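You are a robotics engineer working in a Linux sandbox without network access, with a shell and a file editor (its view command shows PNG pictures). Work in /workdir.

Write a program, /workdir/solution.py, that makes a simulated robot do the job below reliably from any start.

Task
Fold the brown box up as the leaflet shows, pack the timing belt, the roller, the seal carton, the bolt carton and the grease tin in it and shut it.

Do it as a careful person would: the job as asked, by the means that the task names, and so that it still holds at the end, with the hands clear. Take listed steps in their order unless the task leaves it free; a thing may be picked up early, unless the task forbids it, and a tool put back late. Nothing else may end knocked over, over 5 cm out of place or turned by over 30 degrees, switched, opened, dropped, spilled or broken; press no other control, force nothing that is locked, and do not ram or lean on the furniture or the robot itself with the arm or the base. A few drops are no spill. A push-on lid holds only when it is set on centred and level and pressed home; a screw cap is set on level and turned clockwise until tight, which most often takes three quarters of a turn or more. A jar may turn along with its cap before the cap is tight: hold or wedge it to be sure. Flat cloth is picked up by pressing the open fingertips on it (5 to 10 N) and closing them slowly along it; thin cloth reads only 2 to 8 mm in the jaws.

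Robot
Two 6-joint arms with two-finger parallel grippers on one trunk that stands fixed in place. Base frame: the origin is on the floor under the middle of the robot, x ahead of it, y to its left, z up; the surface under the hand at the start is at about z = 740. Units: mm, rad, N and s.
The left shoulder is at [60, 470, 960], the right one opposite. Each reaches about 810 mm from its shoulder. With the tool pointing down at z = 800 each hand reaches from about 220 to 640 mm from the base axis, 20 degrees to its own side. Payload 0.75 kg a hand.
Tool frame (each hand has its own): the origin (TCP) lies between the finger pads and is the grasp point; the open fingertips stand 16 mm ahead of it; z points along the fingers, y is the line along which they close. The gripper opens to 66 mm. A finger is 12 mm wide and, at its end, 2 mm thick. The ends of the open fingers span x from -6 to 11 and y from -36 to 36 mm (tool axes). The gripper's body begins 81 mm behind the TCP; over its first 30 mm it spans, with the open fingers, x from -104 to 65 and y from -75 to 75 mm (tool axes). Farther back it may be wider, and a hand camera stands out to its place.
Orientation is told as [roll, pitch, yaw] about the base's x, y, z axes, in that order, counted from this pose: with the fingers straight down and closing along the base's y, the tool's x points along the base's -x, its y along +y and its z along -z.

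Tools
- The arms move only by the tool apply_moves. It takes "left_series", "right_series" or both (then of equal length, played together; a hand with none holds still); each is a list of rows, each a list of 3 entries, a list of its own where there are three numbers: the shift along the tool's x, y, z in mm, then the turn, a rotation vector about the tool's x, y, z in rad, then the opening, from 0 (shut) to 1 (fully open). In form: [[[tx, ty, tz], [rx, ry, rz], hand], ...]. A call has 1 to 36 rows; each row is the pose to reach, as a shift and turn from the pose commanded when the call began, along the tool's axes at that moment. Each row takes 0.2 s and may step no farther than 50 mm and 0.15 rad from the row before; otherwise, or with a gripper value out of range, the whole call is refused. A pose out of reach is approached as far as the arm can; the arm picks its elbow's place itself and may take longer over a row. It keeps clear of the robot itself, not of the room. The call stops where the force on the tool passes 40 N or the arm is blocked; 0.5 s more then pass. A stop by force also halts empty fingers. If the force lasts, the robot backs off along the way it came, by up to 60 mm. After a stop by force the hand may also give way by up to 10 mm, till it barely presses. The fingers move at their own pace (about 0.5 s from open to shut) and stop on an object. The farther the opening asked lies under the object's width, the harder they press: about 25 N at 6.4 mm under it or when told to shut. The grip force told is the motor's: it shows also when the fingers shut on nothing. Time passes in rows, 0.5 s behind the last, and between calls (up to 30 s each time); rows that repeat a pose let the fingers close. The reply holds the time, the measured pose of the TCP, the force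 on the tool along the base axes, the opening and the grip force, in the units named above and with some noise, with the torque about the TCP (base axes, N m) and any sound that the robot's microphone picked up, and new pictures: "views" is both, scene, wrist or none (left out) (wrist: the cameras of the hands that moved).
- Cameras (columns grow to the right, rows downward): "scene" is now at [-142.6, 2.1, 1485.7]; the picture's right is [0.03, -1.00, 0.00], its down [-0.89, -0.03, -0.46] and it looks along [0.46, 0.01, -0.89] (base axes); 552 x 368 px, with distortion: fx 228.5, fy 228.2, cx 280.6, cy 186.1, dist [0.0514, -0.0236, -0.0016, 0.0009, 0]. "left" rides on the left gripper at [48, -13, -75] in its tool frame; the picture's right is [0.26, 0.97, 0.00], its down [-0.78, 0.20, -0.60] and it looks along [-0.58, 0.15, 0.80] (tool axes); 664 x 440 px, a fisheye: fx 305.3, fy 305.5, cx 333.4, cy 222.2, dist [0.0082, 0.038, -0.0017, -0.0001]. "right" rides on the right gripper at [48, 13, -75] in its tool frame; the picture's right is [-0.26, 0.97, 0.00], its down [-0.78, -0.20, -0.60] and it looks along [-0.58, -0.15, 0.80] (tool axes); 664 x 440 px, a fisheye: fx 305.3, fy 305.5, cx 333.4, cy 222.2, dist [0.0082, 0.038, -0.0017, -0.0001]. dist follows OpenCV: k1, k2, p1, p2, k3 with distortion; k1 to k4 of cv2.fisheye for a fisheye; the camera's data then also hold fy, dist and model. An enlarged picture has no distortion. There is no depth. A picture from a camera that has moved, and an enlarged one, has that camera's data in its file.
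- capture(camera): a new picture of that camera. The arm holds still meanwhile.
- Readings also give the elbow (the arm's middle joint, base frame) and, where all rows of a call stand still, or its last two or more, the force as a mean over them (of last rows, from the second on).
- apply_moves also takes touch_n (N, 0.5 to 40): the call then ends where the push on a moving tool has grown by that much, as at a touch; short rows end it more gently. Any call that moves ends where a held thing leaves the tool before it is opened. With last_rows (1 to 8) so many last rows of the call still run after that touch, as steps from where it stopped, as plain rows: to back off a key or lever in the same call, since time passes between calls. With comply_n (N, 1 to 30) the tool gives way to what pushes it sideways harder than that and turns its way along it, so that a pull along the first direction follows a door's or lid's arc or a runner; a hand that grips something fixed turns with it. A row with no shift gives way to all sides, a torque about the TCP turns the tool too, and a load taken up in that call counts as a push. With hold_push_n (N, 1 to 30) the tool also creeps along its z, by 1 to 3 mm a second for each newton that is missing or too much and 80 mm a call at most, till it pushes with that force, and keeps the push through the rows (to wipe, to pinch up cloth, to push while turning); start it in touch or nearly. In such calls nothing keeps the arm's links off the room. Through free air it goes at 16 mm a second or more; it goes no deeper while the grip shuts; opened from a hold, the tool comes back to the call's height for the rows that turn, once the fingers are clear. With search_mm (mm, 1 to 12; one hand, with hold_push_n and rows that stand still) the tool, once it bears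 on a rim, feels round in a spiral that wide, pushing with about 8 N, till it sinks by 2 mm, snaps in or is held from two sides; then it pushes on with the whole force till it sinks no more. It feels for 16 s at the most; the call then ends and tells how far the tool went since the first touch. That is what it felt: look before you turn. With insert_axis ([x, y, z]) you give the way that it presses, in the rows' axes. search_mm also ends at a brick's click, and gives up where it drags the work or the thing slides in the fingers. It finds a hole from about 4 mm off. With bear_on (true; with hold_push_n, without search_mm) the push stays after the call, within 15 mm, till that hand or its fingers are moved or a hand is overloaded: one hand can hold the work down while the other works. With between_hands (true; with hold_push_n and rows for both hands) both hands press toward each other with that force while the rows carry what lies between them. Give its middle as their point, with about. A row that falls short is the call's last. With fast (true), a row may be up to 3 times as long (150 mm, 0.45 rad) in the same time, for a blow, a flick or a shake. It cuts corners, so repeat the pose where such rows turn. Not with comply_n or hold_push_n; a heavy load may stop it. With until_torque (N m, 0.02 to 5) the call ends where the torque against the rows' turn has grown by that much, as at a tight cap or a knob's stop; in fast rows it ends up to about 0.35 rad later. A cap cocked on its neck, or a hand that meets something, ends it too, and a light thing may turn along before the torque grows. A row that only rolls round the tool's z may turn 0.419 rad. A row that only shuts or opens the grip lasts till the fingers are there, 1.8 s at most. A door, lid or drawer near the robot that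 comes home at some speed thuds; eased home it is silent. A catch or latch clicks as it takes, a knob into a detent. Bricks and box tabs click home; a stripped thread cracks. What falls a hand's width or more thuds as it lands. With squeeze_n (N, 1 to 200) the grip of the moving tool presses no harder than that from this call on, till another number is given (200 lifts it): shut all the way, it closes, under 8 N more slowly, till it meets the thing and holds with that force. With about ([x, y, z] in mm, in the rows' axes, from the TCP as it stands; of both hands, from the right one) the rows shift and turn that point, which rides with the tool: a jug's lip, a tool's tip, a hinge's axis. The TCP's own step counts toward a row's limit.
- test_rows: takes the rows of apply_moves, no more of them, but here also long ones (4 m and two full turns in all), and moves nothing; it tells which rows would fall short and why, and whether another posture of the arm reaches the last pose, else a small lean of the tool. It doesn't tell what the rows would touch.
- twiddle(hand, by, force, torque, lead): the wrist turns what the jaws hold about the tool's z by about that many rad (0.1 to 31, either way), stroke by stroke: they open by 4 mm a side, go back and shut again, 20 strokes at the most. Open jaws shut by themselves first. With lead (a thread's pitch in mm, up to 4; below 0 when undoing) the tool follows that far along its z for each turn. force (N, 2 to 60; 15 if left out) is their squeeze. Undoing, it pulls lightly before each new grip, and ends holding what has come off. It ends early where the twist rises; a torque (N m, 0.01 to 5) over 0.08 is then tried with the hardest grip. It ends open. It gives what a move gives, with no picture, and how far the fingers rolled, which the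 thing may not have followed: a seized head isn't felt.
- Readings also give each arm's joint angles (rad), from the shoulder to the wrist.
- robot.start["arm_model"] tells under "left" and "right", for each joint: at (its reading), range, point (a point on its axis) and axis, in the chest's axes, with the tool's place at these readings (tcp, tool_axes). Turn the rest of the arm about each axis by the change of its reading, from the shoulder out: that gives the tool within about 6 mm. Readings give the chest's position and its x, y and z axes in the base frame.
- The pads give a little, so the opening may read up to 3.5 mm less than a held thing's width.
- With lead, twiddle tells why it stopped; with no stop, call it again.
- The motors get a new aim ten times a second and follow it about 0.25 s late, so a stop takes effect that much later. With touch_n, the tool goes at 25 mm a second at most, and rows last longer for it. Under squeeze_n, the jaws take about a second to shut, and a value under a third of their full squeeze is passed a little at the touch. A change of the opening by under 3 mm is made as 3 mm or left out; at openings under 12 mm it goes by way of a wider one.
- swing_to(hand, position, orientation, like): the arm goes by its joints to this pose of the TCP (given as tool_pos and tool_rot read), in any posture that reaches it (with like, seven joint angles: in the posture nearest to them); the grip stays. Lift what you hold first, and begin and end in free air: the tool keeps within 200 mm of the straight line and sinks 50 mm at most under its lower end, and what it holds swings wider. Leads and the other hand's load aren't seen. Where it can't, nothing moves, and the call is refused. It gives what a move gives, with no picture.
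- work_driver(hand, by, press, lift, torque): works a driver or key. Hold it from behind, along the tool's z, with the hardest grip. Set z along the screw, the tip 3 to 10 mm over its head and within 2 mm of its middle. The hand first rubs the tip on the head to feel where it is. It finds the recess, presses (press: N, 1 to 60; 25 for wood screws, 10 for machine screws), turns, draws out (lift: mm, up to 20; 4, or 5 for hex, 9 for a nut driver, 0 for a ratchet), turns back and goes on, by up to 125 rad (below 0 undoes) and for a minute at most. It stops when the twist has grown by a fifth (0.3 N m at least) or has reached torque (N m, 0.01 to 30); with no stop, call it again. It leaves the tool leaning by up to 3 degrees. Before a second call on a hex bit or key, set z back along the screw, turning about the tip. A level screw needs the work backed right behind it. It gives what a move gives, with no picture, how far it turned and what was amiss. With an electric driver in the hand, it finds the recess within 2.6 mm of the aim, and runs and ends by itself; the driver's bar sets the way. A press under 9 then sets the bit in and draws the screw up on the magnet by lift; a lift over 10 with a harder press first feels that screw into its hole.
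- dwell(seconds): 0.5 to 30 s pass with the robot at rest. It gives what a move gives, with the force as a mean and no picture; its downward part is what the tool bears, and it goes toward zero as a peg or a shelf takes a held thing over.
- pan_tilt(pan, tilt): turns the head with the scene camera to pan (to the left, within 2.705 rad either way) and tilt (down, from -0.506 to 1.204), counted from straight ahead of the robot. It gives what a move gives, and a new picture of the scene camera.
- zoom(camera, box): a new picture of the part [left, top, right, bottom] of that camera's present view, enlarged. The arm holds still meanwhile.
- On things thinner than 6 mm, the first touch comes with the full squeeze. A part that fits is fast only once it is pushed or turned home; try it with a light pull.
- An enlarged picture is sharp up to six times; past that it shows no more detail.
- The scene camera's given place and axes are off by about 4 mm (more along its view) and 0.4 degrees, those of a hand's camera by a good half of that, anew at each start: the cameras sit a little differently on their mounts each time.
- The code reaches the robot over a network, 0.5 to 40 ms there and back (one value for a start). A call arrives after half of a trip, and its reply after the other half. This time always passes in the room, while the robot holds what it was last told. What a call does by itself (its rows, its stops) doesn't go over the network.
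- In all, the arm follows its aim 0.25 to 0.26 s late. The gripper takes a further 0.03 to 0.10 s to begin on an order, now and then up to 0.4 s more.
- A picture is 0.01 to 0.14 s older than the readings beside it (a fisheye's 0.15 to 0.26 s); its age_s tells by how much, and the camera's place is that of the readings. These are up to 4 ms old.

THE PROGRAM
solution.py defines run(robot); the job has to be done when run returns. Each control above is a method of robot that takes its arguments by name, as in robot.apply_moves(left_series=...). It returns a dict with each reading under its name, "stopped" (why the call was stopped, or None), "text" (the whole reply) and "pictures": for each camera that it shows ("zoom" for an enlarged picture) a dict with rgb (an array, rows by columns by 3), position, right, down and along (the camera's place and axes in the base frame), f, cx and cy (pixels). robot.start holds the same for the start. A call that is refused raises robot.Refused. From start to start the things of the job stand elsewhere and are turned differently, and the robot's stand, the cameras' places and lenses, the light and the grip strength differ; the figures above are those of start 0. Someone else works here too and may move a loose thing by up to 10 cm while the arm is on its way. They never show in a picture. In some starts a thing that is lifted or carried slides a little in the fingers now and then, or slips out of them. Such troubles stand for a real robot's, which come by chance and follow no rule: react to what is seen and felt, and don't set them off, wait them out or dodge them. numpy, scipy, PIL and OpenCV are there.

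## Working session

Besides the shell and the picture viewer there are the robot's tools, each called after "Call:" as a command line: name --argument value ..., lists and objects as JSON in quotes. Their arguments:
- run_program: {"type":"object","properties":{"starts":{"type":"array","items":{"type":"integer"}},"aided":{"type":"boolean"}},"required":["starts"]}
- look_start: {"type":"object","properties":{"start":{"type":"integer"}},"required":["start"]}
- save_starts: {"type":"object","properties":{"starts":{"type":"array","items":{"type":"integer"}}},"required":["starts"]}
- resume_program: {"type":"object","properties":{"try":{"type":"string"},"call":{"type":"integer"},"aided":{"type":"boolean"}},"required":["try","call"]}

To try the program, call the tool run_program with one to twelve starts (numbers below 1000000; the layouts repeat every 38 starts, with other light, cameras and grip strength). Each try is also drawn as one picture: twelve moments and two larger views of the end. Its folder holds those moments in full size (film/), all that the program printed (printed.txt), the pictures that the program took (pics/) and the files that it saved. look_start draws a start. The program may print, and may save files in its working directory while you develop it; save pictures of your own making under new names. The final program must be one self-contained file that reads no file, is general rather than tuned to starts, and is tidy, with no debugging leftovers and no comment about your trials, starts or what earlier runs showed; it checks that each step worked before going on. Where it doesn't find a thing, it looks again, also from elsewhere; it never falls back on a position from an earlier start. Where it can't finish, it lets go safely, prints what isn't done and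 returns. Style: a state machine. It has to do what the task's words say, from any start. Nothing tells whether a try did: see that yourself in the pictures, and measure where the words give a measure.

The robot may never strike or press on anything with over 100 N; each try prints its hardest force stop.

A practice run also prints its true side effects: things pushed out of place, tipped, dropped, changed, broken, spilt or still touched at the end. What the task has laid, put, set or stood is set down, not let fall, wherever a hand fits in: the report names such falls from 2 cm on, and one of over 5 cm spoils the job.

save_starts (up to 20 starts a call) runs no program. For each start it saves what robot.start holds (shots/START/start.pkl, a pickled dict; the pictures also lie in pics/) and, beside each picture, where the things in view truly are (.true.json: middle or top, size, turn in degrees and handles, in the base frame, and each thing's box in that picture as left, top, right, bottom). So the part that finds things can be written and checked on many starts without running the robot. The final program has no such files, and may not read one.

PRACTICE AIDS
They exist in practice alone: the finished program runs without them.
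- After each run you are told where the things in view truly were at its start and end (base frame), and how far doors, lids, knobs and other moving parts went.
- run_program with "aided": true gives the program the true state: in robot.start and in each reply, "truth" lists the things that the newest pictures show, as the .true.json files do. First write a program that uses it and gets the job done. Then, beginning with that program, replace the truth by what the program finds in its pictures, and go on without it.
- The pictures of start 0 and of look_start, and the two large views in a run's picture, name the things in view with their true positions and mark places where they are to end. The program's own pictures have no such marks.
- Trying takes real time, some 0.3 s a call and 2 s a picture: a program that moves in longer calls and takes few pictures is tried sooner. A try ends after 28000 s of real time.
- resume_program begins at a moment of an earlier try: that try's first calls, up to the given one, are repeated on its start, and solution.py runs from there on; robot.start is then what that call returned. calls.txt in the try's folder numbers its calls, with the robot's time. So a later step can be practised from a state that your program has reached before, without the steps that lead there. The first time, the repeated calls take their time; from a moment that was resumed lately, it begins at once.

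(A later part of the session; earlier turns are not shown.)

View /workdir/pics/leaf.png

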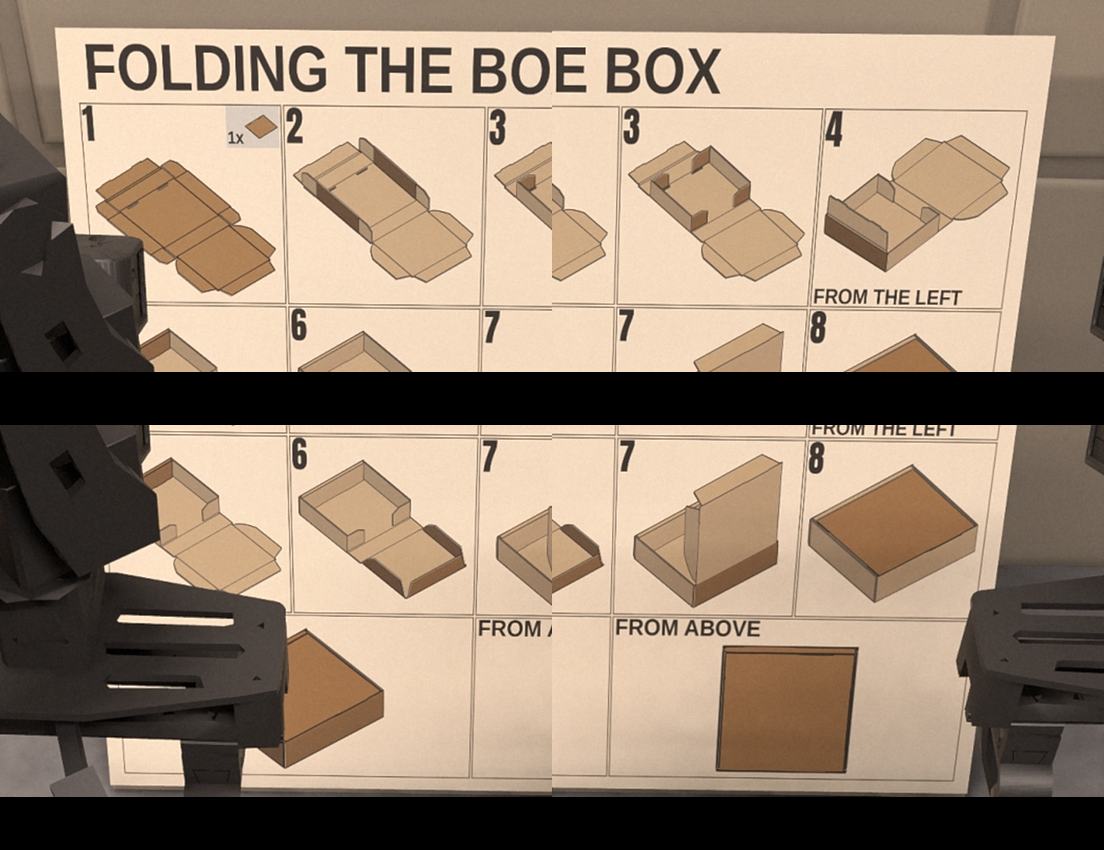

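```bash
cd /workdir && cat dev/dbg.py; cat dev/ed.py; ls runs | tail -8; ls runs/145* 
```

```text
# ======== debug add-on
import pickle as _pk, glob as _gl, time as _tm, sys as _sys
np.set_printoptions(precision=1, suppress=True, linewidth=200)
_SEEN = {}; _N = [0]; _LOOKS = []; _JOB = []
STOP_AT = None
def _tn(n):
    n = n.replace('near', 'left').replace('far', 'right').replace('wing', 'lid wing')
    return 'brown box ' + ('lid flap' if n == 'flap' else n)
def _short(n): return ''.join(w[0] for w in n.split()) if n not in ('flap','far wing') else {'flap':'flap','far wing':'fwg'}[n]
class _R:
    def __init__(s, r): s.r = r; s.start = r.start; s.Refused = r.Refused; s.now = {}; s.clock = r.start['clock']; s.note(r.start)
    def note(s, rep):
        s.now = {t['name']: t for t in rep.get('truth', [])}; _SEEN.update(s.now); s.clock = rep.get('clock', s.clock)
    def __getattr__(s, k):
        def call(**kw):
            rep = getattr(s.r, k)(**kw); _N[0] += 1; s.note(rep)
            if k == 'apply_moves' and globals().get('FILM') and _N[0] >= FILM: s.note(s.r.zoom(camera='scene', box=[130, 90, 400, 290])); _N[0] += 1
            if k == 'apply_moves':
                for l in rep['text'].split('\n'):
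                    if l.startswith(('stopped', 'heard')) or 'out of reach' in l: print(f'   NOTE[{_N[0]}]', l.replace('; the commanded pose is now the measured one','').replace(' (the readings are from after the stop)','')[:200], _where())
            return rep
        return call
def _where():
    f = _sys._getframe(); out = []
    while f:
        if f.f_code.co_name not in ('_where','call','play','_play','move','run','attempt','_attempt','<module>','_run_code','_run_module_as_main','_w'): out.append(f'{f.f_code.co_name}:{f.f_lineno}')
        f = f.f_back
    return ' '.join(out[:3])
def _true_box(now):
    if 'brown box' not in now: return None
    c = now['brown box']; A = [(0, 0)]; P = [c['centre'][:2]]
    for n, p in (('left side', (-101.5, 0)), ('right side', (101.5, 0)), ('front wall', (0, -91.6)), ('back wall', (0, 91.6))):
        if 'brown box ' + n in now: A.append(p); P.append(now['brown box ' + n]['pivot'][:2])
    A = np.array(A, float); P = np.array(P, float); a = A - A.mean(0); p = P - P.mean(0); y0 = np.radians(c['yaw'])
    y = np.arctan2((a[:, 0] * p[:, 1] - a[:, 1] * p[:, 0]).sum() + 3000 * np.sin(y0), (a * p).sum() + 3000 * np.cos(y0))
    return np.r_[P.mean(0) - yaw(y)[:2, :2] @ A.mean(0), y]
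def _angs(names=None):
    now = _JOB[0].body.robot.now
    return ' '.join(f"{_short(n)}={now[_tn(n)]['now']:.0f}" for n in (names or PANELS) if _tn(n) in now and 'now' in now[_tn(n)] and (names or abs(now[_tn(n)]['now']) > 1.5))
_fit = fit_box; _LAST = {}
def fit_box(views, box, loose=(), bent=()):
    out = _fit(views, box, loose, bent); _LAST.update(views=views, box=box, loose=tuple(loose), bent=tuple(bent), q=out[1]); return out
_look = Bench.look; _vinit = View.__init__
def _vi(s, picture, *a):
    _vinit(s, picture, *a); s.rgb = picture['rgb']; s.gain = None
View.__init__ = _vi
def look(s, *loose, arm=None):
    before = s.box
    try: return _look(s, *loose, arm=arm)
    finally:
        r = s.body.robot; tb = _true_box(_SEEN); b = s.box; k = len(_LOOKS); _LOOKS.append(0)
        tr = {n: _SEEN[_tn(n)]['now'] for n in PANELS if 'now' in _SEEN.get(_tn(n), {})}
        show = [n for n in PANELS if n in loose or abs(b.angles[n] - tr.get(n, b.angles[n])) > 6]
        print(f'  look{k}[{_N[0]}] {arm.name[0] if arm else "s"} q={_LAST["q"]:.2f} at', b.place * (1, 1, 57.3), 'err', None if tb is None else (b.place - tb) * (1, 1, 57.3),
              *[f'{_short(n)}={b.angles[n]:.0f}/{tr.get(n, np.nan):.0f}' for n in show])
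        V = [dict(name=v.name, rgb=cv2.imencode('.png', v.rgb)[1], place=v.place, axes=v.axes, focal=v.focal, centre=v.centre, lens=v.lens, free=cv2.imencode('.png', np.uint8(v.free))[1]) for v in _LAST['views']]
        _pk.dump(dict(views=V, place=before.place, angles=before.angles, loose=loose, bent=_LAST['bent'], true=(tb, tr), got=(b.place, b.angles)), open(f'look{k:03d}.pkl', 'wb'))
Bench.look = look
_spot = Bench.spot
def spot(s, view, names=KINDS, *a, **k):
    found = _spot(s, view, names, *a, **k)
    if len(names) == 1:
        n = list(names)[0]; t = _SEEN.get(n)
        print(f'  spot {view.name[0]}{"K" * bool(k.get("keen"))} {n}', *([f'STANCE{s.items[n].stance}/{t and t.get("tilt")}'] if found and (s.items[n].stance or t and t.get('tilt')) else []), *((s.items[n].foot, None if t is None else np.r_[s.items[n].foot[:2] - t['centre'][:2], (np.degrees(s.items[n].turn) - t['yaw'] + 45) % 90 - 45]) if found else ('MISSING', t and (t['centre'], t.get('tilt')))))
    return found
Bench.spot = spot
def _wrap(cls, name, show):
    f = getattr(cls, name)
    def _w(s, *a, **k):
        out = f(s, *a, **k); print(f'  {name}[{_N[0]}]', show(s, out, *a, **k)); return out
    setattr(cls, name, _w)
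_wrap(Carrying, 'plan', lambda s, o, item, goals: (item.name, round(o[0], 2), o[1] and o[1].name, o[2] and tuple(o[2]), o[3] and o[3].foot))
for _n in ('steady', 'swing_lid', 'tuck_flap', 'lift_lid', 'roll_front', 'shove_front', 'lock_front', 'seat_front'): _wrap(Folding, _n, lambda s, o, arm=None, *a, **k: f'w={(arm or s.right).width:.1f} ' + _angs())
_wrap(Hands, 'drag', lambda s, o, goal: goal.place)
_wrap(Carrying, 'tug', lambda s, o, item, b: item.foot)
_wrap(Bench, 'map_table', lambda s, o: (s.leaflet, s.edge, [(b.centre + b.half * (1, 1, 1))[1].round() for b in s.furniture[-3:-2]], [(b.centre - b.half)[1].round() for b in s.furniture[-2:-1]], {k[:4]: v.foot[:2].round().tolist() for k, v in s.items.items()}, {k: np.r_[e[:3], np.degrees(e[6:])] for k, e in s.errors.items() if e.any()}))
_play0 = Body.play
def _play(s, plans, **o):
    want = {a: rows[-1] for a, rows in plans.items()}
    try: return _play0(s, plans, **o)
    finally:
        out = [f'{_N[0]} {_where()}']
        for a in s.arms:
            row = want.get(a, a.row); P, A = a.forward(row.joints)[:2]; w = P + A @ fingertip(0)
            if a in want or row.push.any(): out.append(f"| {a.name[0]}{'*' if a in want else ' '} at {(w - (0, 0, TABLE)).round()} err {(a.tip() - w).round(1)} push {row.push.round()} F {np.array(s.last[a.name + '_ft_force']).round()} w {a.width:.1f}/{row.opening:.0f} g {a.squeeze:.0f}")
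        with open('moves.txt', 'a') as f: f.write(' '.join(out) + ' # ' + _angs() + '\n')
Body.play = _play
def _state(job):
    b = job.bench; plain = lambda v: {k: x for k, x in v.__dict__.items() if k not in ('view', 'body', 'kind')}
    return dict(arms=[dict(offsets=a.offsets, sent=a.sent, row=tuple(a.row)) for a in job.body.arms], todo=list(job.todo), errors=b.errors, bent=set(b.bent), leaflet=b.leaflet, edge=b.edge,
                box=b.box and (b.box.place, b.box.angles), furniture=[tuple(x) for x in b.furniture], items=[(i.name, i.foot, i.turn, i.stance) for i in b.items.values()],
                overview=b.overview and {k: v for k, v in plain(b.overview).items() if k not in ('colours', 'rgb')}, plan=b.floor_plan and plain(b.floor_plan), last={k: v for k, v in job.body.last.items() if k != 'pictures'}, n=_N[0], seen=dict(_SEEN))
def _restore(job, d):
    b = job.bench
    for a, x in zip(job.body.arms, d['arms']): a.offsets, a.sent, a.row = x['offsets'], x['sent'], Row(*x['row'])
    job.todo = [s for s in job.states if list(job.states).index(s) >= list(job.states).index(globals().get('FROM') or d['todo'][0])]
    b.errors, b.bent, b.leaflet = d['errors'], d['bent'], d['leaflet']; b.box = Box(*d['box'][0], d['box'][1]); b.furniture = [Solid(*x) for x in d['furniture']]
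    b.items = {i[0]: Item(*i) for i in d['items']}; b.overview = View.__new__(View); b.overview.nearest = 0; b.overview.__dict__.update(d['overview']); b.floor_plan = Patch.__new__(Patch); b.floor_plan.__dict__.update(d['plan'])
    job.body.last = d['last']; _N[0] = d['n']; _SEEN.update(d['seen']); b.edge = d.get('edge') or (262 if d['leaflet'][0] > 650 else 195)
_attempt0 = Job.attempt
def _attempt(s, state):
    s.right.wait(0.2); L = s.body.last
    print(f'== {state} @call {_N[0]} t={L["clock"]:.0f}')
    _pk.dump(_state(s), open(f"st_{L['clock']:.1f}_{L['right_tool_pos'][0]:.0f}.pkl", 'wb'))
    if state == STOP_AT or sum(s.failures.values()) >= MAX_FAIL: return 'end'
    return _attempt0(s, state)
Job.attempt = _attempt
MAX_FAIL = 4
def run(robot):
    r = _R(robot); job = Job(r); _JOB.append(job)
    if r.clock > 1:
        fs = sorted(_gl.glob(f'/workdir/runs/{globals().get("RUN", "")}*/st_*.pkl'), key=lambda f: (-abs(float(f.split('st_')[1].split('_')[0]) - r.clock), f)); _restore(job, _pk.load(open(fs[-1], 'rb'))); print('restored', fs[-1], r.clock)
    if globals().get('RESYNC'):
        for a in job.body.arms:
            P = np.array([280., -a.sign * 500, 1036]); job.body.last = r.swing_to(hand=a.name, position=P.tolist(), orientation=[0, 0, 0]); a.sent = P, FINGERS_DOWN
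            a.row = a.row._replace(joints=a.joints(), push=ZERO)
    try: (globals().get('EXP') or Job.run)(job)
    finally: print('final', _angs()); print(' ' * 2500)
_anchor0 = Arm.anchor
def _anchor(s):
    e = lambda a: (a.tip() - a.forward(a.row.joints)[0] - a.axes @ fingertip(0)).round(1)
    before = e(s), e(s.other), s.other.force.round(), s.body.last['clock']
    _anchor0(s)
    print(f'  anchor[{_N[0]}] {s.name} err {before[0]} -> {e(s)} other {before[1]} -> {e(s.other)} F {before[2]} -> {s.other.force.round()} w {s.width} dt {s.body.last["clock"] - before[3]:.1f}', _where())
Arm.anchor = _anchor
import sys
def rep(path, old, new, n=1):
    p='/workdir/src/'+path if not path.startswith('dev') else '/workdir/'+path
    s=open(p).read()
    if s.count(old)!=n: print('!!! MISMATCH',s.count(old),path,old[:70]); return
    open(p,'w').write(s.replace(old,new))
A,B,C,D,E,F='p1_model.py','p2_arms.py','p3_vision.py','p4_bench.py','p5_skills.py','p6_job.py'
145_start79
145_start80
145_start81
145_start82
146_start77
147_start57
148_start77
149_start58
runs/145_start48:
calls.txt
film
film.png
look000.pkl
look001.pkl
look002.pkl
look003.pkl
look004.pkl
look005.pkl
look006.pkl
look007.pkl
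look008.pkl
look009.pkl
look010.pkl
look011.pkl
look012.pkl
look013.pkl
look014.pkl
look015.pkl
look016.pkl
look017.pkl
look018.pkl
look019.pkl
look020.pkl
look021.pkl
look022.pkl
look023.pkl
look024.pkl
look025.pkl
look026.pkl
look027.pkl
look028.pkl
look029.pkl
look030.pkl
look031.pkl
look032.pkl
look033.pkl
look034.pkl
look035.pkl
look036.pkl
look037.pkl
look038.pkl
look039.pkl
look040.pkl
look041.pkl
look042.pkl
look043.pkl
look044.pkl
look045.pkl
look046.pkl
look047.pkl
look048.pkl
look049.pkl
look050.pkl
look051.pkl
look052.pkl
look053.pkl
look054.pkl
look055.pkl
look056.pkl
look057.pkl
look058.pkl
look059.pkl
look060.pkl
look061.pkl
look062.pkl
look063.pkl
look064.pkl
look065.pkl
look066.pkl
look067.pkl
look068.pkl
look069.pkl
look070.pkl
look071.pkl
look072.pkl
look073.pkl
look074.pkl
look075.pkl
look076.pkl
look077.pkl
look078.pkl
look079.pkl
look080.pkl
look081.pkl
moves.txt
pics
printed.txt
solution.py
st_0.7_312.pkl
st_1019.9_355.pkl
st_108.2_279.pkl
st_1188.5_402.pkl
st_126.8_279.pkl
st_1274.9_366.pkl
st_1316.2_278.pkl
st_1353.4_280.pkl
st_1384.6_279.pkl
st_14.0_284.pkl
st_1431.6_276.pkl
st_1465.1_276.pkl
st_1500.0_276.pkl
st_1617.4_279.pkl
st_291.5_279.pkl
st_434.1_278.pkl
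st_492.5_401.pkl
st_578.2_278.pkl
st_639.8_402.pkl
st_699.6_279.pkl
st_755.8_408.pkl
st_910.0_396.pkl

runs/145_start57:
calls.txt
film
film.png
look000.pkl
look001.pkl
look002.pkl
look003.pkl
look004.pkl
look005.pkl
look006.pkl
look007.pkl
look008.pkl
look009.pkl
look010.pkl
look011.pkl
look012.pkl
look013.pkl
look014.pkl
look015.pkl
look016.pkl
look017.pkl
look018.pkl
look019.pkl
look020.pkl
look021.pkl
look022.pkl
look023.pkl
look024.pkl
look025.pkl
look026.pkl
look027.pkl
look028.pkl
look029.pkl
look030.pkl
look031.pkl
look032.pkl
look033.pkl
look034.pkl
look035.pkl
look036.pkl
look037.pkl
look038.pkl
look039.pkl
look040.pkl
look041.pkl
look042.pkl
look043.pkl
look044.pkl
look045.pkl
look046.pkl
look047.pkl
look048.pkl
look049.pkl
look050.pkl
look051.pkl
look052.pkl
look053.pkl
look054.pkl
look055.pkl
look056.pkl
look057.pkl
look058.pkl
look059.pkl
look060.pkl
look061.pkl
look062.pkl
look063.pkl
look064.pkl
look065.pkl
look066.pkl
look067.pkl
look068.pkl
look069.pkl
look070.pkl
look071.pkl
look072.pkl
look073.pkl
look074.pkl
look075.pkl
look076.pkl
look077.pkl
look078.pkl
look079.pkl
look080.pkl
look081.pkl
look082.pkl
look083.pkl
look084.pkl
moves.txt
pics
printed.txt
solution.py
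st_0.8_312.pkl
st_1054.1_391.pkl
st_112.9_281.pkl
st_1149.4_352.pkl
st_1288.8_406.pkl
st_13.5_283.pkl
st_1395.4_375.pkl
st_1435.3_276.pkl
st_1464.8_276.pkl
st_1497.2_275.pkl
st_1529.0_273.pkl
st_1562.6_273.pkl
st_1604.4_272.pkl
st_1725.5_275.pkl
st_204.4_276.pkl
st_385.1_276.pkl
st_536.6_277.pkl
st_627.7_402.pkl
st_685.5_276.pkl
st_748.3_404.pkl
st_809.1_276.pkl
st_901.6_402.pkl

runs/145_start58:
calls.txt
film
film.png
look000.pkl
look001.pkl
look002.pkl
look003.pkl
look004.pkl
look005.pkl
look006.pkl
look007.pkl
look008.pkl
look009.pkl
look010.pkl
look011.pkl
look012.pkl
look013.pkl
look014.pkl
look015.pkl
look016.pkl
look017.pkl
look018.pkl
look019.pkl
look020.pkl
look021.pkl
look022.pkl
look023.pkl
look024.pkl
look025.pkl
look026.pkl
look027.pkl
look028.pkl
look029.pkl
look030.pkl
look031.pkl
look032.pkl
look033.pkl
look034.pkl
look035.pkl
look036.pkl
look037.pkl
look038.pkl
look039.pkl
look040.pkl
look041.pkl
look042.pkl
look043.pkl
look044.pkl
look045.pkl
look046.pkl
look047.pkl
look048.pkl
look049.pkl
look050.pkl
look051.pkl
look052.pkl
look053.pkl
look054.pkl
look055.pkl
look056.pkl
look057.pkl
look058.pkl
look059.pkl
look060.pkl
look061.pkl
look062.pkl
look063.pkl
look064.pkl
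look065.pkl
look066.pkl
look067.pkl
look068.pkl
look069.pkl
look070.pkl
look071.pkl
look072.pkl
look073.pkl
look074.pkl
look075.pkl
look076.pkl
look077.pkl
look078.pkl
look079.pkl
look080.pkl
look081.pkl
look082.pkl
look083.pkl
moves.txt
pics
printed.txt
solution.py
st_0.8_354.pkl
st_1020.1_402.pkl
st_1114.6_358.pkl
st_114.8_280.pkl
st_1276.2_402.pkl
st_131.2_288.pkl
st_1363.4_372.pkl
st_14.0_283.pkl
st_1404.1_287.pkl
st_1438.7_289.pkl
st_1471.1_288.pkl
st_1502.7_286.pkl
st_1540.5_285.pkl
st_1576.3_285.pkl
st_1694.7_287.pkl
st_245.1_286.pkl
st_278.0_290.pkl
st_308.2_289.pkl
st_422.7_286.pkl
st_550.4_289.pkl
st_609.0_400.pkl
st_666.4_288.pkl
st_728.6_404.pkl
st_788.2_289.pkl
st_867.1_411.pkl

runs/145_start59:
calls.txt
film
film.png
look000.pkl
look001.pkl
look002.pkl
look003.pkl
look004.pkl
look005.pkl
look006.pkl
look007.pkl
look008.pkl
look009.pkl
look010.pkl
look011.pkl
look012.pkl
look013.pkl
look014.pkl
look015.pkl
look016.pkl
look017.pkl
look018.pkl
look019.pkl
look020.pkl
look021.pkl
look022.pkl
look023.pkl
look024.pkl
look025.pkl
look026.pkl
look027.pkl
look028.pkl
look029.pkl
look030.pkl
look031.pkl
look032.pkl
look033.pkl
look034.pkl
look035.pkl
look036.pkl
look037.pkl
look038.pkl
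look039.pkl
look040.pkl
look041.pkl
look042.pkl
look043.pkl
look044.pkl
look045.pkl
look046.pkl
look047.pkl
look048.pkl
look049.pkl
look050.pkl
look051.pkl
look052.pkl
look053.pkl
look054.pkl
look055.pkl
look056.pkl
look057.pkl
look058.pkl
look059.pkl
look060.pkl
look061.pkl
look062.pkl
look063.pkl
look064.pkl
look065.pkl
look066.pkl
look067.pkl
look068.pkl
look069.pkl
look070.pkl
look071.pkl
look072.pkl
look073.pkl
look074.pkl
look075.pkl
look076.pkl
look077.pkl
look078.pkl
look079.pkl
look080.pkl
look081.pkl
moves.txt
pics
printed.txt
solution.py
st_0.8_361.pkl
st_104.6_281.pkl
st_1073.4_345.pkl
st_1210.8_397.pkl
st_1288.2_364.pkl
st_13.5_283.pkl
st_1329.3_286.pkl
st_1368.3_285.pkl
st_1400.8_287.pkl
st_1432.3_285.pkl
st_1466.1_284.pkl
st_1502.4_284.pkl
st_154.9_281.pkl
st_1621.0_287.pkl
st_178.2_282.pkl
st_380.8_285.pkl
st_504.1_286.pkl
st_562.7_400.pkl
st_619.3_286.pkl
st_681.7_401.pkl
st_771.0_287.pkl
st_827.6_405.pkl
st_951.4_403.pkl

runs/145_start62:
calls.txt
film
film.png
look000.pkl
look001.pkl
look002.pkl
look003.pkl
look004.pkl
look005.pkl
look006.pkl
look007.pkl
look008.pkl
look009.pkl
look010.pkl
look011.pkl
look012.pkl
look013.pkl
look014.pkl
look015.pkl
look016.pkl
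look017.pkl
look018.pkl
look019.pkl
look020.pkl
look021.pkl
look022.pkl
look023.pkl
look024.pkl
look025.pkl
look026.pkl
look027.pkl
look028.pkl
look029.pkl
look030.pkl
look031.pkl
look032.pkl
look033.pkl
look034.pkl
look035.pkl
look036.pkl
look037.pkl
look038.pkl
look039.pkl
look040.pkl
look041.pkl
look042.pkl
look043.pkl
look044.pkl
look045.pkl
look046.pkl
look047.pkl
look048.pkl
look049.pkl
look050.pkl
look051.pkl
look052.pkl
look053.pkl
look054.pkl
look055.pkl
look056.pkl
look057.pkl
look058.pkl
look059.pkl
look060.pkl
look061.pkl
look062.pkl
look063.pkl
look064.pkl
look065.pkl
look066.pkl
look067.pkl
look068.pkl
look069.pkl
look070.pkl
look071.pkl
look072.pkl
look073.pkl
look074.pkl
look075.pkl
look076.pkl
look077.pkl
look078.pkl
look079.pkl
look080.pkl
look081.pkl
look082.pkl
moves.txt
pics
printed.txt
solution.py
st_0.8_389.pkl
st_1033.6_351.pkl
st_109.0_281.pkl
st_1196.7_403.pkl
st_1304.1_366.pkl
st_1344.3_277.pkl
st_1378.7_277.pkl
st_14.5_283.pkl
st_1411.2_277.pkl
st_1443.6_275.pkl
st_1454.0_275.pkl
st_1485.0_274.pkl
st_1530.2_274.pkl
st_1650.5_276.pkl
st_333.3_276.pkl
st_461.8_276.pkl
st_521.0_398.pkl
st_577.9_277.pkl
st_640.6_396.pkl
st_701.2_277.pkl
st_786.1_403.pkl
st_939.5_390.pkl

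runs/145_start76:
calls.txt
film
film.png
look000.pkl
look001.pkl
look002.pkl
look003.pkl
look004.pkl
look005.pkl
look006.pkl
look007.pkl
look008.pkl
look009.pkl
look010.pkl
look011.pkl
look012.pkl
look013.pkl
look014.pkl
look015.pkl
look016.pkl
look017.pkl
look018.pkl
look019.pkl
look020.pkl
look021.pkl
look022.pkl
look023.pkl
look024.pkl
look025.pkl
look026.pkl
look027.pkl
look028.pkl
look029.pkl
look030.pkl
look031.pkl
look032.pkl
look033.pkl
look034.pkl
look035.pkl
look036.pkl
look037.pkl
look038.pkl
look039.pkl
look040.pkl
look041.pkl
look042.pkl
look043.pkl
look044.pkl
look045.pkl
look046.pkl
look047.pkl
look048.pkl
look049.pkl
look050.pkl
look051.pkl
look052.pkl
look053.pkl
look054.pkl
look055.pkl
look056.pkl
look057.pkl
look058.pkl
look059.pkl
look060.pkl
look061.pkl
look062.pkl
look063.pkl
look064.pkl
look065.pkl
look066.pkl
look067.pkl
look068.pkl
look069.pkl
look070.pkl
look071.pkl
look072.pkl
look073.pkl
look074.pkl
look075.pkl
look076.pkl
look077.pkl
look078.pkl
look079.pkl
moves.txt
pics
printed.txt
solution.py
st_0.8_384.pkl
st_1009.4_346.pkl
st_103.6_281.pkl
st_1171.0_394.pkl
st_1249.2_362.pkl
st_1289.3_282.pkl
st_1319.2_280.pkl
st_1356.0_281.pkl
st_1387.7_279.pkl
st_14.6_284.pkl
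st_1423.9_278.pkl
st_1457.2_278.pkl
st_1576.5_283.pkl
st_331.3_281.pkl
st_456.2_280.pkl
st_514.8_397.pkl
st_571.6_281.pkl
st_634.5_399.pkl
st_694.9_280.pkl
st_752.9_408.pkl
st_912.3_398.pkl

runs/145_start77:
calls.txt
film
film.png
look000.pkl
look001.pkl
look002.pkl
look003.pkl
look004.pkl
look005.pkl
look006.pkl
look007.pkl
look008.pkl
look009.pkl
look010.pkl
look011.pkl
look012.pkl
look013.pkl
look014.pkl
look015.pkl
look016.pkl
look017.pkl
look018.pkl
look019.pkl
look020.pkl
look021.pkl
look022.pkl
look023.pkl
look024.pkl
look025.pkl
look026.pkl
look027.pkl
look028.pkl
look029.pkl
look030.pkl
look031.pkl
look032.pkl
look033.pkl
look034.pkl
look035.pkl
look036.pkl
look037.pkl
look038.pkl
look039.pkl
look040.pkl
look041.pkl
look042.pkl
look043.pkl
look044.pkl
look045.pkl
look046.pkl
look047.pkl
look048.pkl
look049.pkl
look050.pkl
look051.pkl
look052.pkl
look053.pkl
look054.pkl
look055.pkl
look056.pkl
look057.pkl
look058.pkl
look059.pkl
look060.pkl
look061.pkl
look062.pkl
look063.pkl
look064.pkl
look065.pkl
look066.pkl
look067.pkl
look068.pkl
look069.pkl
look070.pkl
look071.pkl
look072.pkl
look073.pkl
look074.pkl
look075.pkl
look076.pkl
look077.pkl
look078.pkl
look079.pkl
look080.pkl
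look081.pkl
moves.txt
pics
printed.txt
solution.py
st_0.7_376.pkl
st_101.4_281.pkl
st_1013.0_359.pkl
st_1149.5_409.pkl
st_1256.9_374.pkl
st_1297.2_285.pkl
st_13.6_283.pkl
st_1328.4_286.pkl
st_1362.0_286.pkl
st_1393.3_284.pkl
st_1445.6_283.pkl
st_1481.4_283.pkl
st_1599.8_285.pkl
st_268.2_285.pkl
st_412.7_285.pkl
st_500.7_406.pkl
st_557.4_285.pkl
st_619.2_409.pkl
st_678.9_286.pkl
st_769.5_400.pkl
st_891.1_405.pkl

runs/145_start78:
calls.txt
film
film.png
look000.pkl
look001.pkl
look002.pkl
look003.pkl
look004.pkl
look005.pkl
look006.pkl
look007.pkl
look008.pkl
look009.pkl
look010.pkl
look011.pkl
look012.pkl
look013.pkl
look014.pkl
look015.pkl
look016.pkl
look017.pkl
look018.pkl
look019.pkl
look020.pkl
look021.pkl
look022.pkl
look023.pkl
look024.pkl
look025.pkl
look026.pkl
look027.pkl
look028.pkl
look029.pkl
look030.pkl
look031.pkl
look032.pkl
look033.pkl
look034.pkl
look035.pkl
look036.pkl
look037.pkl
look038.pkl
look039.pkl
look040.pkl
look041.pkl
look042.pkl
look043.pkl
look044.pkl
look045.pkl
look046.pkl
look047.pkl
look048.pkl
look049.pkl
look050.pkl
look051.pkl
look052.pkl
look053.pkl
look054.pkl
look055.pkl
look056.pkl
look057.pkl
look058.pkl
look059.pkl
look060.pkl
look061.pkl
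look062.pkl
look063.pkl
look064.pkl
look065.pkl
look066.pkl
look067.pkl
look068.pkl
look069.pkl
look070.pkl
look071.pkl
look072.pkl
look073.pkl
look074.pkl
look075.pkl
look076.pkl
look077.pkl
look078.pkl
look079.pkl
look080.pkl
look081.pkl
look082.pkl
look083.pkl
look084.pkl
moves.txt
pics
printed.txt
solution.py
st_0.8_351.pkl
st_1015.0_406.pkl
st_105.6_281.pkl
st_1134.7_355.pkl
st_1270.0_422.pkl
st_13.9_282.pkl
st_1378.9_363.pkl
st_1419.3_287.pkl
st_1453.6_288.pkl
st_1486.3_286.pkl
st_1517.9_285.pkl
st_1551.9_285.pkl
st_1598.0_285.pkl
st_1717.5_288.pkl
st_315.3_288.pkl
st_442.4_289.pkl
st_534.3_407.pkl
st_621.9_288.pkl
st_684.3_404.pkl
st_744.2_286.pkl
st_801.5_410.pkl
st_955.3_287.pkl

runs/145_start79:
calls.txt
film
film.png
look000.pkl
look001.pkl
look002.pkl
look003.pkl
look004.pkl
look005.pkl
look006.pkl
look007.pkl
look008.pkl
look009.pkl
look010.pkl
look011.pkl
look012.pkl
look013.pkl
look014.pkl
look015.pkl
look016.pkl
look017.pkl
look018.pkl
look019.pkl
look020.pkl
look021.pkl
look022.pkl
look023.pkl
look024.pkl
look025.pkl
look026.pkl
look027.pkl
look028.pkl
look029.pkl
look030.pkl
look031.pkl
look032.pkl
look033.pkl
look034.pkl
look035.pkl
look036.pkl
look037.pkl
look038.pkl
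look039.pkl
look040.pkl
look041.pkl
look042.pkl
look043.pkl
look044.pkl
look045.pkl
look046.pkl
look047.pkl
look048.pkl
look049.pkl
look050.pkl
look051.pkl
look052.pkl
look053.pkl
look054.pkl
look055.pkl
look056.pkl
look057.pkl
look058.pkl
look059.pkl
look060.pkl
look061.pkl
look062.pkl
look063.pkl
look064.pkl
look065.pkl
look066.pkl
look067.pkl
look068.pkl
look069.pkl
look070.pkl
look071.pkl
look072.pkl
look073.pkl
look074.pkl
look075.pkl
look076.pkl
look077.pkl
look078.pkl
look079.pkl
look080.pkl
look081.pkl
look082.pkl
look083.pkl
look084.pkl
moves.txt
pics
printed.txt
solution.py
st_0.8_338.pkl
st_103.5_281.pkl
st_1064.7_348.pkl
st_1199.2_427.pkl
st_1335.8_362.pkl
st_1374.7_278.pkl
st_1395.9_278.pkl
st_14.5_284.pkl
st_1432.3_278.pkl
st_1464.5_278.pkl
st_1509.7_275.pkl
st_1546.7_275.pkl
st_1579.9_275.pkl
st_1698.2_278.pkl
st_299.7_278.pkl
st_463.5_279.pkl
st_555.0_399.pkl
st_612.2_278.pkl
st_674.0_398.pkl
st_734.2_279.pkl
st_790.9_405.pkl
st_931.3_397.pkl

runs/145_start80:
calls.txt
film
film.png
look000.pkl
look001.pkl
look002.pkl
look003.pkl
look004.pkl
look005.pkl
look006.pkl
look007.pkl
look008.pkl
look009.pkl
look010.pkl
look011.pkl
look012.pkl
look013.pkl
look014.pkl
look015.pkl
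look016.pkl
look017.pkl
look018.pkl
look019.pkl
look020.pkl
look021.pkl
look022.pkl
look023.pkl
look024.pkl
look025.pkl
look026.pkl
look027.pkl
look028.pkl
look029.pkl
look030.pkl
look031.pkl
look032.pkl
look033.pkl
look034.pkl
look035.pkl
look036.pkl
look037.pkl
look038.pkl
look039.pkl
look040.pkl
look041.pkl
look042.pkl
look043.pkl
look044.pkl
look045.pkl
look046.pkl
look047.pkl
look048.pkl
look049.pkl
look050.pkl
look051.pkl
look052.pkl
look053.pkl
look054.pkl
look055.pkl
look056.pkl
look057.pkl
look058.pkl
look059.pkl
look060.pkl
look061.pkl
look062.pkl
look063.pkl
look064.pkl
look065.pkl
look066.pkl
look067.pkl
look068.pkl
look069.pkl
look070.pkl
look071.pkl
look072.pkl
look073.pkl
look074.pkl
look075.pkl
look076.pkl
look077.pkl
look078.pkl
look079.pkl
look080.pkl
look081.pkl
look082.pkl
look083.pkl
look084.pkl
look085.pkl
moves.txt
pics
printed.txt
solution.py
st_0.7_264.pkl
st_1016.5_404.pkl
st_106.3_281.pkl
st_1128.6_355.pkl
st_1294.8_408.pkl
st_13.4_284.pkl
st_1372.7_373.pkl
st_1412.6_293.pkl
st_145.3_293.pkl
st_1450.0_293.pkl
st_1482.2_294.pkl
st_1515.0_292.pkl
st_1549.4_292.pkl
st_1592.4_292.pkl
st_1709.7_294.pkl
st_175.6_293.pkl
st_317.5_291.pkl
st_464.2_292.pkl
st_552.2_405.pkl
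st_609.5_291.pkl
st_671.9_407.pkl
st_762.3_292.pkl
st_863.8_412.pkl

runs/145_start81:
calls.txt
film
film.png
look000.pkl
look001.pkl
look002.pkl
look003.pkl
look004.pkl
look005.pkl
look006.pkl
look007.pkl
look008.pkl
look009.pkl
look010.pkl
look011.pkl
look012.pkl
look013.pkl
look014.pkl
look015.pkl
look016.pkl
look017.pkl
look018.pkl
look019.pkl
look020.pkl
look021.pkl
look022.pkl
look023.pkl
look024.pkl
look025.pkl
look026.pkl
look027.pkl
look028.pkl
look029.pkl
look030.pkl
look031.pkl
look032.pkl
look033.pkl
look034.pkl
look035.pkl
look036.pkl
look037.pkl
look038.pkl
look039.pkl
look040.pkl
look041.pkl
look042.pkl
look043.pkl
look044.pkl
look045.pkl
look046.pkl
look047.pkl
look048.pkl
look049.pkl
look050.pkl
look051.pkl
look052.pkl
look053.pkl
look054.pkl
look055.pkl
look056.pkl
look057.pkl
look058.pkl
look059.pkl
look060.pkl
look061.pkl
look062.pkl
look063.pkl
look064.pkl
look065.pkl
look066.pkl
look067.pkl
look068.pkl
look069.pkl
look070.pkl
look071.pkl
look072.pkl
look073.pkl
look074.pkl
look075.pkl
look076.pkl
look077.pkl
look078.pkl
look079.pkl
look080.pkl
look081.pkl
look082.pkl
look083.pkl
look084.pkl
look085.pkl
moves.txt
pics
printed.txt
solution.py
st_1.3_381.pkl
st_109.7_281.pkl
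st_1110.1_362.pkl
st_1202.3_310.pkl
st_1358.3_406.pkl
st_14.8_283.pkl
st_1435.7_372.pkl
st_1474.8_286.pkl
st_1504.2_286.pkl
st_1537.4_286.pkl
st_1569.9_284.pkl
st_1607.5_284.pkl
st_1643.4_284.pkl
st_1762.0_285.pkl
st_364.0_284.pkl
st_523.0_285.pkl
st_667.0_386.pkl
st_724.2_285.pkl
st_838.6_369.pkl
st_898.9_285.pkl
st_956.0_383.pkl

runs/145_start82:
calls.txt
film
film.png
look000.pkl
look001.pkl
look002.pkl
look003.pkl
look004.pkl
look005.pkl
look006.pkl
look007.pkl
look008.pkl
look009.pkl
look010.pkl
look011.pkl
look012.pkl
look013.pkl
look014.pkl
look015.pkl
look016.pkl
look017.pkl
look018.pkl
look019.pkl
look020.pkl
look021.pkl
look022.pkl
look023.pkl
look024.pkl
look025.pkl
look026.pkl
look027.pkl
look028.pkl
look029.pkl
look030.pkl
look031.pkl
look032.pkl
look033.pkl
look034.pkl
look035.pkl
look036.pkl
look037.pkl
look038.pkl
look039.pkl
look040.pkl
look041.pkl
look042.pkl
look043.pkl
look044.pkl
look045.pkl
look046.pkl
look047.pkl
look048.pkl
look049.pkl
look050.pkl
look051.pkl
look052.pkl
look053.pkl
look054.pkl
look055.pkl
look056.pkl
look057.pkl
look058.pkl
look059.pkl
look060.pkl
look061.pkl
look062.pkl
look063.pkl
look064.pkl
look065.pkl
look066.pkl
look067.pkl
look068.pkl
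look069.pkl
look070.pkl
look071.pkl
look072.pkl
look073.pkl
look074.pkl
look075.pkl
look076.pkl
look077.pkl
look078.pkl
look079.pkl
look080.pkl
look081.pkl
look082.pkl
moves.txt
pics
printed.txt
solution.py
st_0.8_343.pkl
st_104.9_280.pkl
st_1087.8_347.pkl
st_1226.8_424.pkl
st_13.3_285.pkl
st_1341.8_364.pkl
st_1382.8_283.pkl
st_1419.0_282.pkl
st_1451.6_282.pkl
st_1483.3_280.pkl
st_1518.2_279.pkl
st_1539.7_281.pkl
st_1581.1_282.pkl
st_1699.4_282.pkl
st_307.4_282.pkl
st_478.0_283.pkl
st_569.8_403.pkl
st_627.0_282.pkl
st_717.1_398.pkl
st_777.6_281.pkl
st_834.4_410.pkl
st_960.5_406.pkl
```

```bash
cd /workdir && cat src/p4_bench.py; sed -n 1,150p src/p5_skills.py
```

```text
# ------------------------------------------------------------------------------------------- the bench

WORK_LOW, WORK_HIGH = np.array([215, -640]), np.array([840, 640])
TABLE_TOP = block((0, -1500, 600), (1500, 1500, TABLE))


class Bench:
    """What is known about the table and the things on it, and the ways of looking at them."""

    def __init__(self, body):
        self.body = body
        self.errors = {'scene': np.zeros(6), 'left': np.zeros(12), 'right': np.zeros(12)}
        self.overview = self.box = self.leaflet = self.floor_plan = None
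        self.edge = PLATFORM_EDGE
        self.furniture = [*OWN_BODY, block((520, -1500, 600), (1500, 1500, 1100))]
        self.items, self.bent, self.doubted, self.agreement = {}, set(), ZERO, 0

    def solids(self, box=False):
        """The furniture and the items, and on request the table and the box."""
        solids = self.furniture + [item.solid() for item in self.items.values()]
        return Solids(solids + ([TABLE_TOP, *self.box.solids()] if box else []))

    # ---- pictures

    def zoom(self, points):
        """An enlarged view of these points from the head."""
        pixels, size = self.overview.pixels(np.array(points, float)), self.overview.free.shape[::-1]
        frame = np.r_[np.maximum(pixels.min(0) - 4, 0), np.minimum(pixels.max(0) + 4, size)]
        picture = self.body.robot.zoom(camera='scene', box=frame.astype(int).tolist())['pictures']['zoom']
        return View(picture, self.errors['scene'], self.body.arms)

    def zoom_table(self, low, high):
        return self.zoom(list(product((low[0], high[0]), (low[1], high[1]), (TABLE, TABLE + 30))))

    def zoom_box(self):
        corners = np.vstack(self.box.corners())
        return self.zoom([*corners, *(self.box.at(x, y, 0) for x in (-200, 200) for y in (-260, 430))])

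    def wrist(self, arm):
        arm.wait(0.4, views='wrist')
        return View(self.body.last['pictures'][arm.name], self.errors[arm.name], self.body.arms, arm)

    # ---- the room

    def survey(self):
        """Find the leaflet, the blank, the items and the free parts of the table."""
        picture = self.body.robot.pan_tilt(pan=0.0, tilt=0.95)['pictures']['scene']
        self.overview = View(picture, self.errors['scene'], self.body.arms)
        view = self.zoom_table((180, -450), (760, 450))
        self.box, agreement = fit_box([view], search_box(view, Box(400, -80, 0)))
        if agreement < 0.9:
            raise Trouble('the blank is not in view')
        self.leaflet = find_leaflet(view)
        self.find_items()
        self.map_table()

    def map_table(self):
        """Find the table's front edge, its bare parts and the furniture round it."""
        plan = Patch(self.overview, (200, -800), (900, 800), 4, is_table)
        things = plan.cover(self.box.corners() + [item.corners() for item in self.items.values()])
        plan.marked |= cv2.dilate(things, np.ones((7, 7))) > 0
        self.floor_plan, (foot, middle) = plan, self.leaflet
        x, y = plan.ground[:, 0, 0], plan.ground[0, :, 1]
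        off_table = plan.marked[:, (y > -350) & (y < 450)].mean(1) < 0.85
        self.edge = x[off_table & (x > 236) & (x < 280)].max(initial=PLATFORM_EDGE) + 10
        bare = plan.marked[(x > max(foot - 330, 280)) & (x < foot + 120)].mean(0)
        right = y[(y < -400) & (bare < 0.5)].max(initial=-800)
        left = y[(y > middle + 350) & (bare < 0.85)].min(initial=800)
        self.furniture = [
            *OWN_BODY,
            block((0, -215, 0), (60, 215, 310), pitch(np.radians(26)), np.array([foot, middle, TABLE])),
            block((foot + 40, middle - 215, TABLE), (foot + 300, middle + 215, TABLE + 80)),
            block((foot + 260, -1500, 0), (1500, 1500, 2000)),
            block((0, -1500, 0), (1500, min(right - 90, -620), 970)),
            block((250, left, 0), (1500, 1500, TABLE + 35)),
            block((foot - 120, left + 100, 0), (1500, 1500, TABLE + 320))]

    def spot(self, view, names=KINDS, low=WORK_LOW, high=WORK_HIGH, keen=False):
        """Note the items that a view shows; returns their names. A keen look also finds half-hidden and tipped ones."""
        sheet = np.r_[self.leaflet, TABLE] + [(x, y, z) for x, z in ((0, 0), (135, 280)) for y in (-205, 205)]
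        walls = [corners for corners in self.box.corners() if corners[:, 2].max() > TABLE + 10]
        guesses, found = [(UPRIGHT, [], 0.6, 0)], []     # stance, what may hide it, least share in view, handicap
        view.nearest = self.edge - 10
        if keen:
            guesses += [(UPRIGHT, walls, 0.4, 0.08), (ON_SIDE, walls, 0.7, 0.15), (ON_END, walls, 0.7, 0.16)]
            for name in self.items.keys() - set(names):
                view.hide(self.items[name].corners())
        for name in names:
            seen = [(fit - handicap, item) for *guess, handicap in guesses
                    for fit, item in sightings(view, name, low, high, sheet, *guess)]
            if seen:
                item = self.items[name] = max(seen, key=lambda entry: entry[0])[1]
                item.foot += self.in_box(item) * CARD * (view.place - item.foot) / (view.place[2] - TABLE)
                found.append(name)
        return found

    def find_items(self, names=KINDS, keen=False):
        """Look over the table from the head, part by part, until these items are found; returns the missing ones."""
        missing = list(names)
        parts = [(WORK_LOW, (WORK_HIGH[0], -150)), ((WORK_LOW[0], 100), WORK_HIGH), ((200, -300), (700, 300))]
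        if len(missing) == 1 and missing[0] in self.items:
            foot = self.items[missing[0]].foot[:2]
            parts.insert(0, (foot - 150, foot + 150))
        for low, high in parts:
            if missing:
                found = self.spot(self.zoom_table(low, high), missing, keen=keen)
                missing = [name for name in missing if name not in found]
        return missing

    def on_table(self, item):
        """Whether there is table all round an item."""
        plan = self.floor_plan
        cells = np.int32((item.outline(18) - plan.ground[0, 0, :2]) / plan.step)
        return bool(np.all((cells >= 0) & (cells < plan.marked.shape)) and plan.marked[tuple(cells.T)].all())

    def wall_gap(self, item):
        """How far an item keeps from the walls, inside the box."""
        flat = self.box.local(item.corners())[:, :2]
        return min((flat - (-100, -83.5)).min(), ((100, 90) - flat).min())

    def in_box(self, item):
        return self.wall_gap(item) > -6

    def contents(self):
        return [item for item in self.items.values() if self.in_box(item)]

    # ---- the box

    def emptied(self, view):
        """The view with what lies in the box blanked out."""
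        for item in self.contents():
            view.hide(item.corners(3))
        return view

    def look(self, *loose, arm=None):
        """Measure the box's place and creases from the head, and from a hand too if one is given."""
        views = [self.emptied(self.zoom_box())] + ([self.emptied(self.wrist(arm))] if arm else [])
        box, agreement = fit_box(views, self.box, loose, self.bent)
        if agreement < 0.9:
            views[0] = self.emptied(self.zoom_table((180, -500), (760, 500)))
            box, agreement = max((box, agreement), fit_box(views, search_box(views[0], self.box), loose, self.bent),
                                 fit_box(views, self.box, {*loose, *self.bent}), key=lambda fit: fit[1])
        if agreement < 0.8:
            raise Trouble('the box does not look as expected')
        self.move_box(box)
        self.agreement = agreement
        self.bent.update(loose)
        return views[0]

    def move_box(self, box):
        """Note where the box is now; what lies in it goes along."""
        for item in self.contents():
            item.foot, item.turn = box.at(*self.box.local(item.foot)), item.turn + box.place[2] - self.box.place[2]
        self.box = box

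    def expect(self, **angles):
        self.box = self.box.changed(angles={name.replace('_', ' '): angle for name, angle in angles.items()})


# ------------------------------------------------------------------------------------------- using the hands

class Hands:
    """Moves that every step needs."""

    def __init__(self, body, bench):
        self.body, self.bench = body, bench
        self.left, self.right = body.arms

    def easiest(self, arm, options, ways, liking=lambda option: 0):
        """The option whose ways the arm takes with the most room to spare."""
        solids = self.bench.solids()
        ease, option = max(((arm.ease(ways(option), solids) + liking(option), option) for option in options),
                           key=lambda entry: entry[0])
        if ease < -0.5:
            raise Trouble(f'the {arm.name} hand cannot get to its work')
        return option

    def approach(self, arm, way, finger=0, height=70):
        """Go to a pose from straight above."""
        above = Way(np.r_[way.tip[:2], max(way.tip[2], TABLE + height)], way.axes, way.opening)
        arm.travel(above, self.bench.solids(box=True), finger)
        if way.tip[2] < above.tip[2]:
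            arm.move(way, finger=finger)

    def lift_off(self, arm, height=80, opening=None):
        """Stop pushing, then rise."""
        tip, opening = arm.tip(), arm.row.opening if opening is None else opening
        arm.move(Way(tip, arm.axes, opening), Way(np.r_[tip[:2], max(tip[2], TABLE + height)], arm.axes, opening),
                 squeeze_n=200)

    def park(self, *arms):
        for arm in arms or self.body.arms:
            rest = Way(np.array([280, -arm.sign * 500, 1020]), FINGERS_DOWN, OPEN)
            if np.linalg.norm(arm.tip() - rest.tip) > 30:
                arm.travel(rest, self.bench.solids(box=self.bench.box is not None))

    def withdraw(self, arm):
        """Let go of whatever the hand touches and back it out of the work."""
        opening = min(OPEN, arm.width + 12) if arm.width > 1.5 else 0
        arm.load = arm.load[:0]
        tip, back = arm.tip(), -arm.axes[:, 2]
        arm.row = arm.row._replace(opening=opening)
        for way_out in back / max(back[2], 0.5), UP:
            ways = [Way(tip, arm.axes, opening, rows=3), Way(tip + way_out * max(20, TABLE + 90 - tip[2]), arm.axes, opening)]
            if all(arm.solve(way) is not None for way in ways):
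                return arm.move(*ways, squeeze_n=200)
        arm.wait(0.6, squeeze_n=200)

    def hold(self, arm, spot, closing, lean, opening, force):
        """Pin the blank to the table with both fingertips at this spot, the wrist leaning along Y."""
        box = self.bench.box
        way = Way(box.at(*spot, 4 + 5 * abs(np.sin(np.radians(lean)))), box.tool(closing, lean * EY), opening)
        self.approach(arm, way._replace(tip=way.tip + 10 * UP))
        arm.bear(way, force)
        if arm.tip()[2] > way.tip[2] + 8:
            raise Trouble(f'the {arm.name} hand came down on something')

    def peer(self, arm, y, *loose, height=90):
        """Measure the box with this hand's camera above its middle line. Notices if the box has moved away."""
        box = self.bench.box

        def ways(option):
            side, lean = option
            return [Way(box.at(0, y, height), box.tool(side * EX, -side * lean * EY), OPEN)]

        def near(option):
            q = arm.solve(ways(option)[0])
            return 0 if q is None else -0.1 * np.abs(q - arm.row.joints).max() + 0.002 * option[1]

        arm.travel(ways(self.easiest(arm, product((1, -1), (15, 0, -15)), ways, liking=near))[0],
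                   self.bench.solids(box=True))
        self.bench.look(*loose, arm=arm)
        if np.linalg.norm(self.bench.box.origin - box.origin) > 20:
            raise Trouble('the box has been moved')
        return self.bench.box.angles

    def drag(self, goal):
        """Slide the blank over the table with the fingertips of both hands, pulling harder until they are there."""
        box, holds = self.bench.box, {}
        poses = [box.changed(share * (goal.place - box.place)) for share in np.linspace(0, 1, 5)]
        for arm, y in (self.right, -25), (self.left, 235):
            def way(pose, option):
                x, closing, lean = option
                return Way(pose.at(x, y, 4), pose.tool(closing * EY, -lean * EX), OPEN)

            option = self.easiest(arm, product((-40, 0, 40), (1, -1), (0, 15)), lambda o: [way(box, o), way(goal, o)],
                                  liking=lambda o: -0.002 * (abs(o[0]) + o[2]))
            holds[arm] = [way(pose, option) for pose in poses]
            self.approach(arm, holds[arm][0]._replace(tip=holds[arm][0].tip + 10 * UP))
        self.body.play({arm: arm.line([ways[0]._replace(push=-12 * UP)], step=5) for arm, ways in holds.items()})
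        if any(arm.tip()[2] > TABLE + 14 for arm in holds):
            raise Trouble('a hand came down on something')
        tips = np.array([[way.tip for way in ways] for ways in holds.values()])
        tips[:, :, 2] = [[arm.tip()[2]] for arm in holds]
        shifts = tips[:, -1] - tips[:, 0]
        targets = shifts + [arm.tip() for arm in holds]

        def pulls(presses):
            return np.stack([sliding_pulls(pose, goal.place - box.place, hands, presses)
                             for pose, hands in zip(poses, tips.swapaxes(0, 1))], 1)

        def slip(presses):
            return (np.linalg.norm(pulls(presses), axis=2).mean(1) / presses).max() + 0.01 * presses.max()

        presses = min((np.array([press, 25 - press]) for press in range(7, 19)), key=slip)
        # A hand that lags while it pushes away from its shoulder digs in, so it presses less and gets a head start.
        away = np.array([[unit((arm.tip() - arm.shoulder) * (1, 1, 0))] for arm in holds])
        thrust = np.maximum(0, (pulls(presses) * away).sum(2, keepdims=True))
        presses, head_start = presses - 0.2 * thrust.mean((1, 2)), 0.15 * away * thrust
        rows, first = 2 + int(np.linalg.norm(shifts, axis=1).max() / 40), 0
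        for friction in np.arange(0.45, 1.05, 0.08):
            pushes = friction * pulls(presses) + head_start - presses[:, None, None] * UP
            self.body.play({arm: arm.line([Way(tip, way.axes, OPEN, push, rows)
                                           for tip, way, push in zip(tips[n], ways, pushes[n])][first:])
                            for n, (arm, ways) in enumerate(holds.items())})
            rows, first = 2, -1
            if ((targets - [arm.tip() for arm in holds]) * shifts).sum() < 1.5 * np.linalg.norm(shifts, axis=1).sum():
                break
        self.body.play({arm: arm.line([Way(arm.tip(), arm.axes, OPEN, -12 * UP, 2), Way(arm.tip(), arm.axes, OPEN, rows=3),
                                       Way(arm.tip() + 70 * UP, arm.axes, OPEN)]) for arm in holds})
        self.bench.move_box(goal.changed(angles=box.angles))


def sliding_pulls(box, motion, hands, presses):
    """The pulls at two hands that keep the blank sliding this way, for a coefficient of friction of 1."""
    feet = np.array([box.at(x, y, 0) for y in (-HALF_Y, HALF_Y, 140, 310) for x in (-HALF_X, HALF_X)])
    forces = np.array([unit(np.r_[motion[:2], 0] + np.cross(motion[2] * UP, foot - box.origin)) * load
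                       for foot, load in zip(feet, np.repeat(presses / 4, 4))])
    span = hands[1] - hands[0]
    couple = np.cross(np.cross(feet - hands.mean(0), forces).sum(0) * UP, span) / (span @ span)
    along = span * (forces.sum(0) @ span) / (span @ span)
    return (forces.sum(0) - along) / 2 + np.array([-couple, couple]) + np.outer(presses / presses.sum(), along)


# A flap that lies flat at first: a point on its crease, the way in from there, its length, the wrist's lean,
# the crease's stiffness in N m per rad, how far below the flap's edge the finger pushes, how far it is overfolded.
Flap = namedtuple('Flap', 'name hinge inward length lean stiffness depth overfold')


class Folding(Hands):
    """Ways of bending the card."""

    def finger_for(self, arm, ways):
        """Which finger (1 or -1) goes on the inner side; the camera is best on the hand's low side."""
        return self.easiest(arm, (1, -1), ways, liking=lambda inner: -0.01 * np.sign(ways(inner)[0].axes[2, 0]))

    def pinch(self, arm, flap, angle, vigour, inset=10, farthest=45):
        """Press one finger down inside the crease, push the other against the flap's edge and roll the edge up."""
        box = self.bench.box
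```

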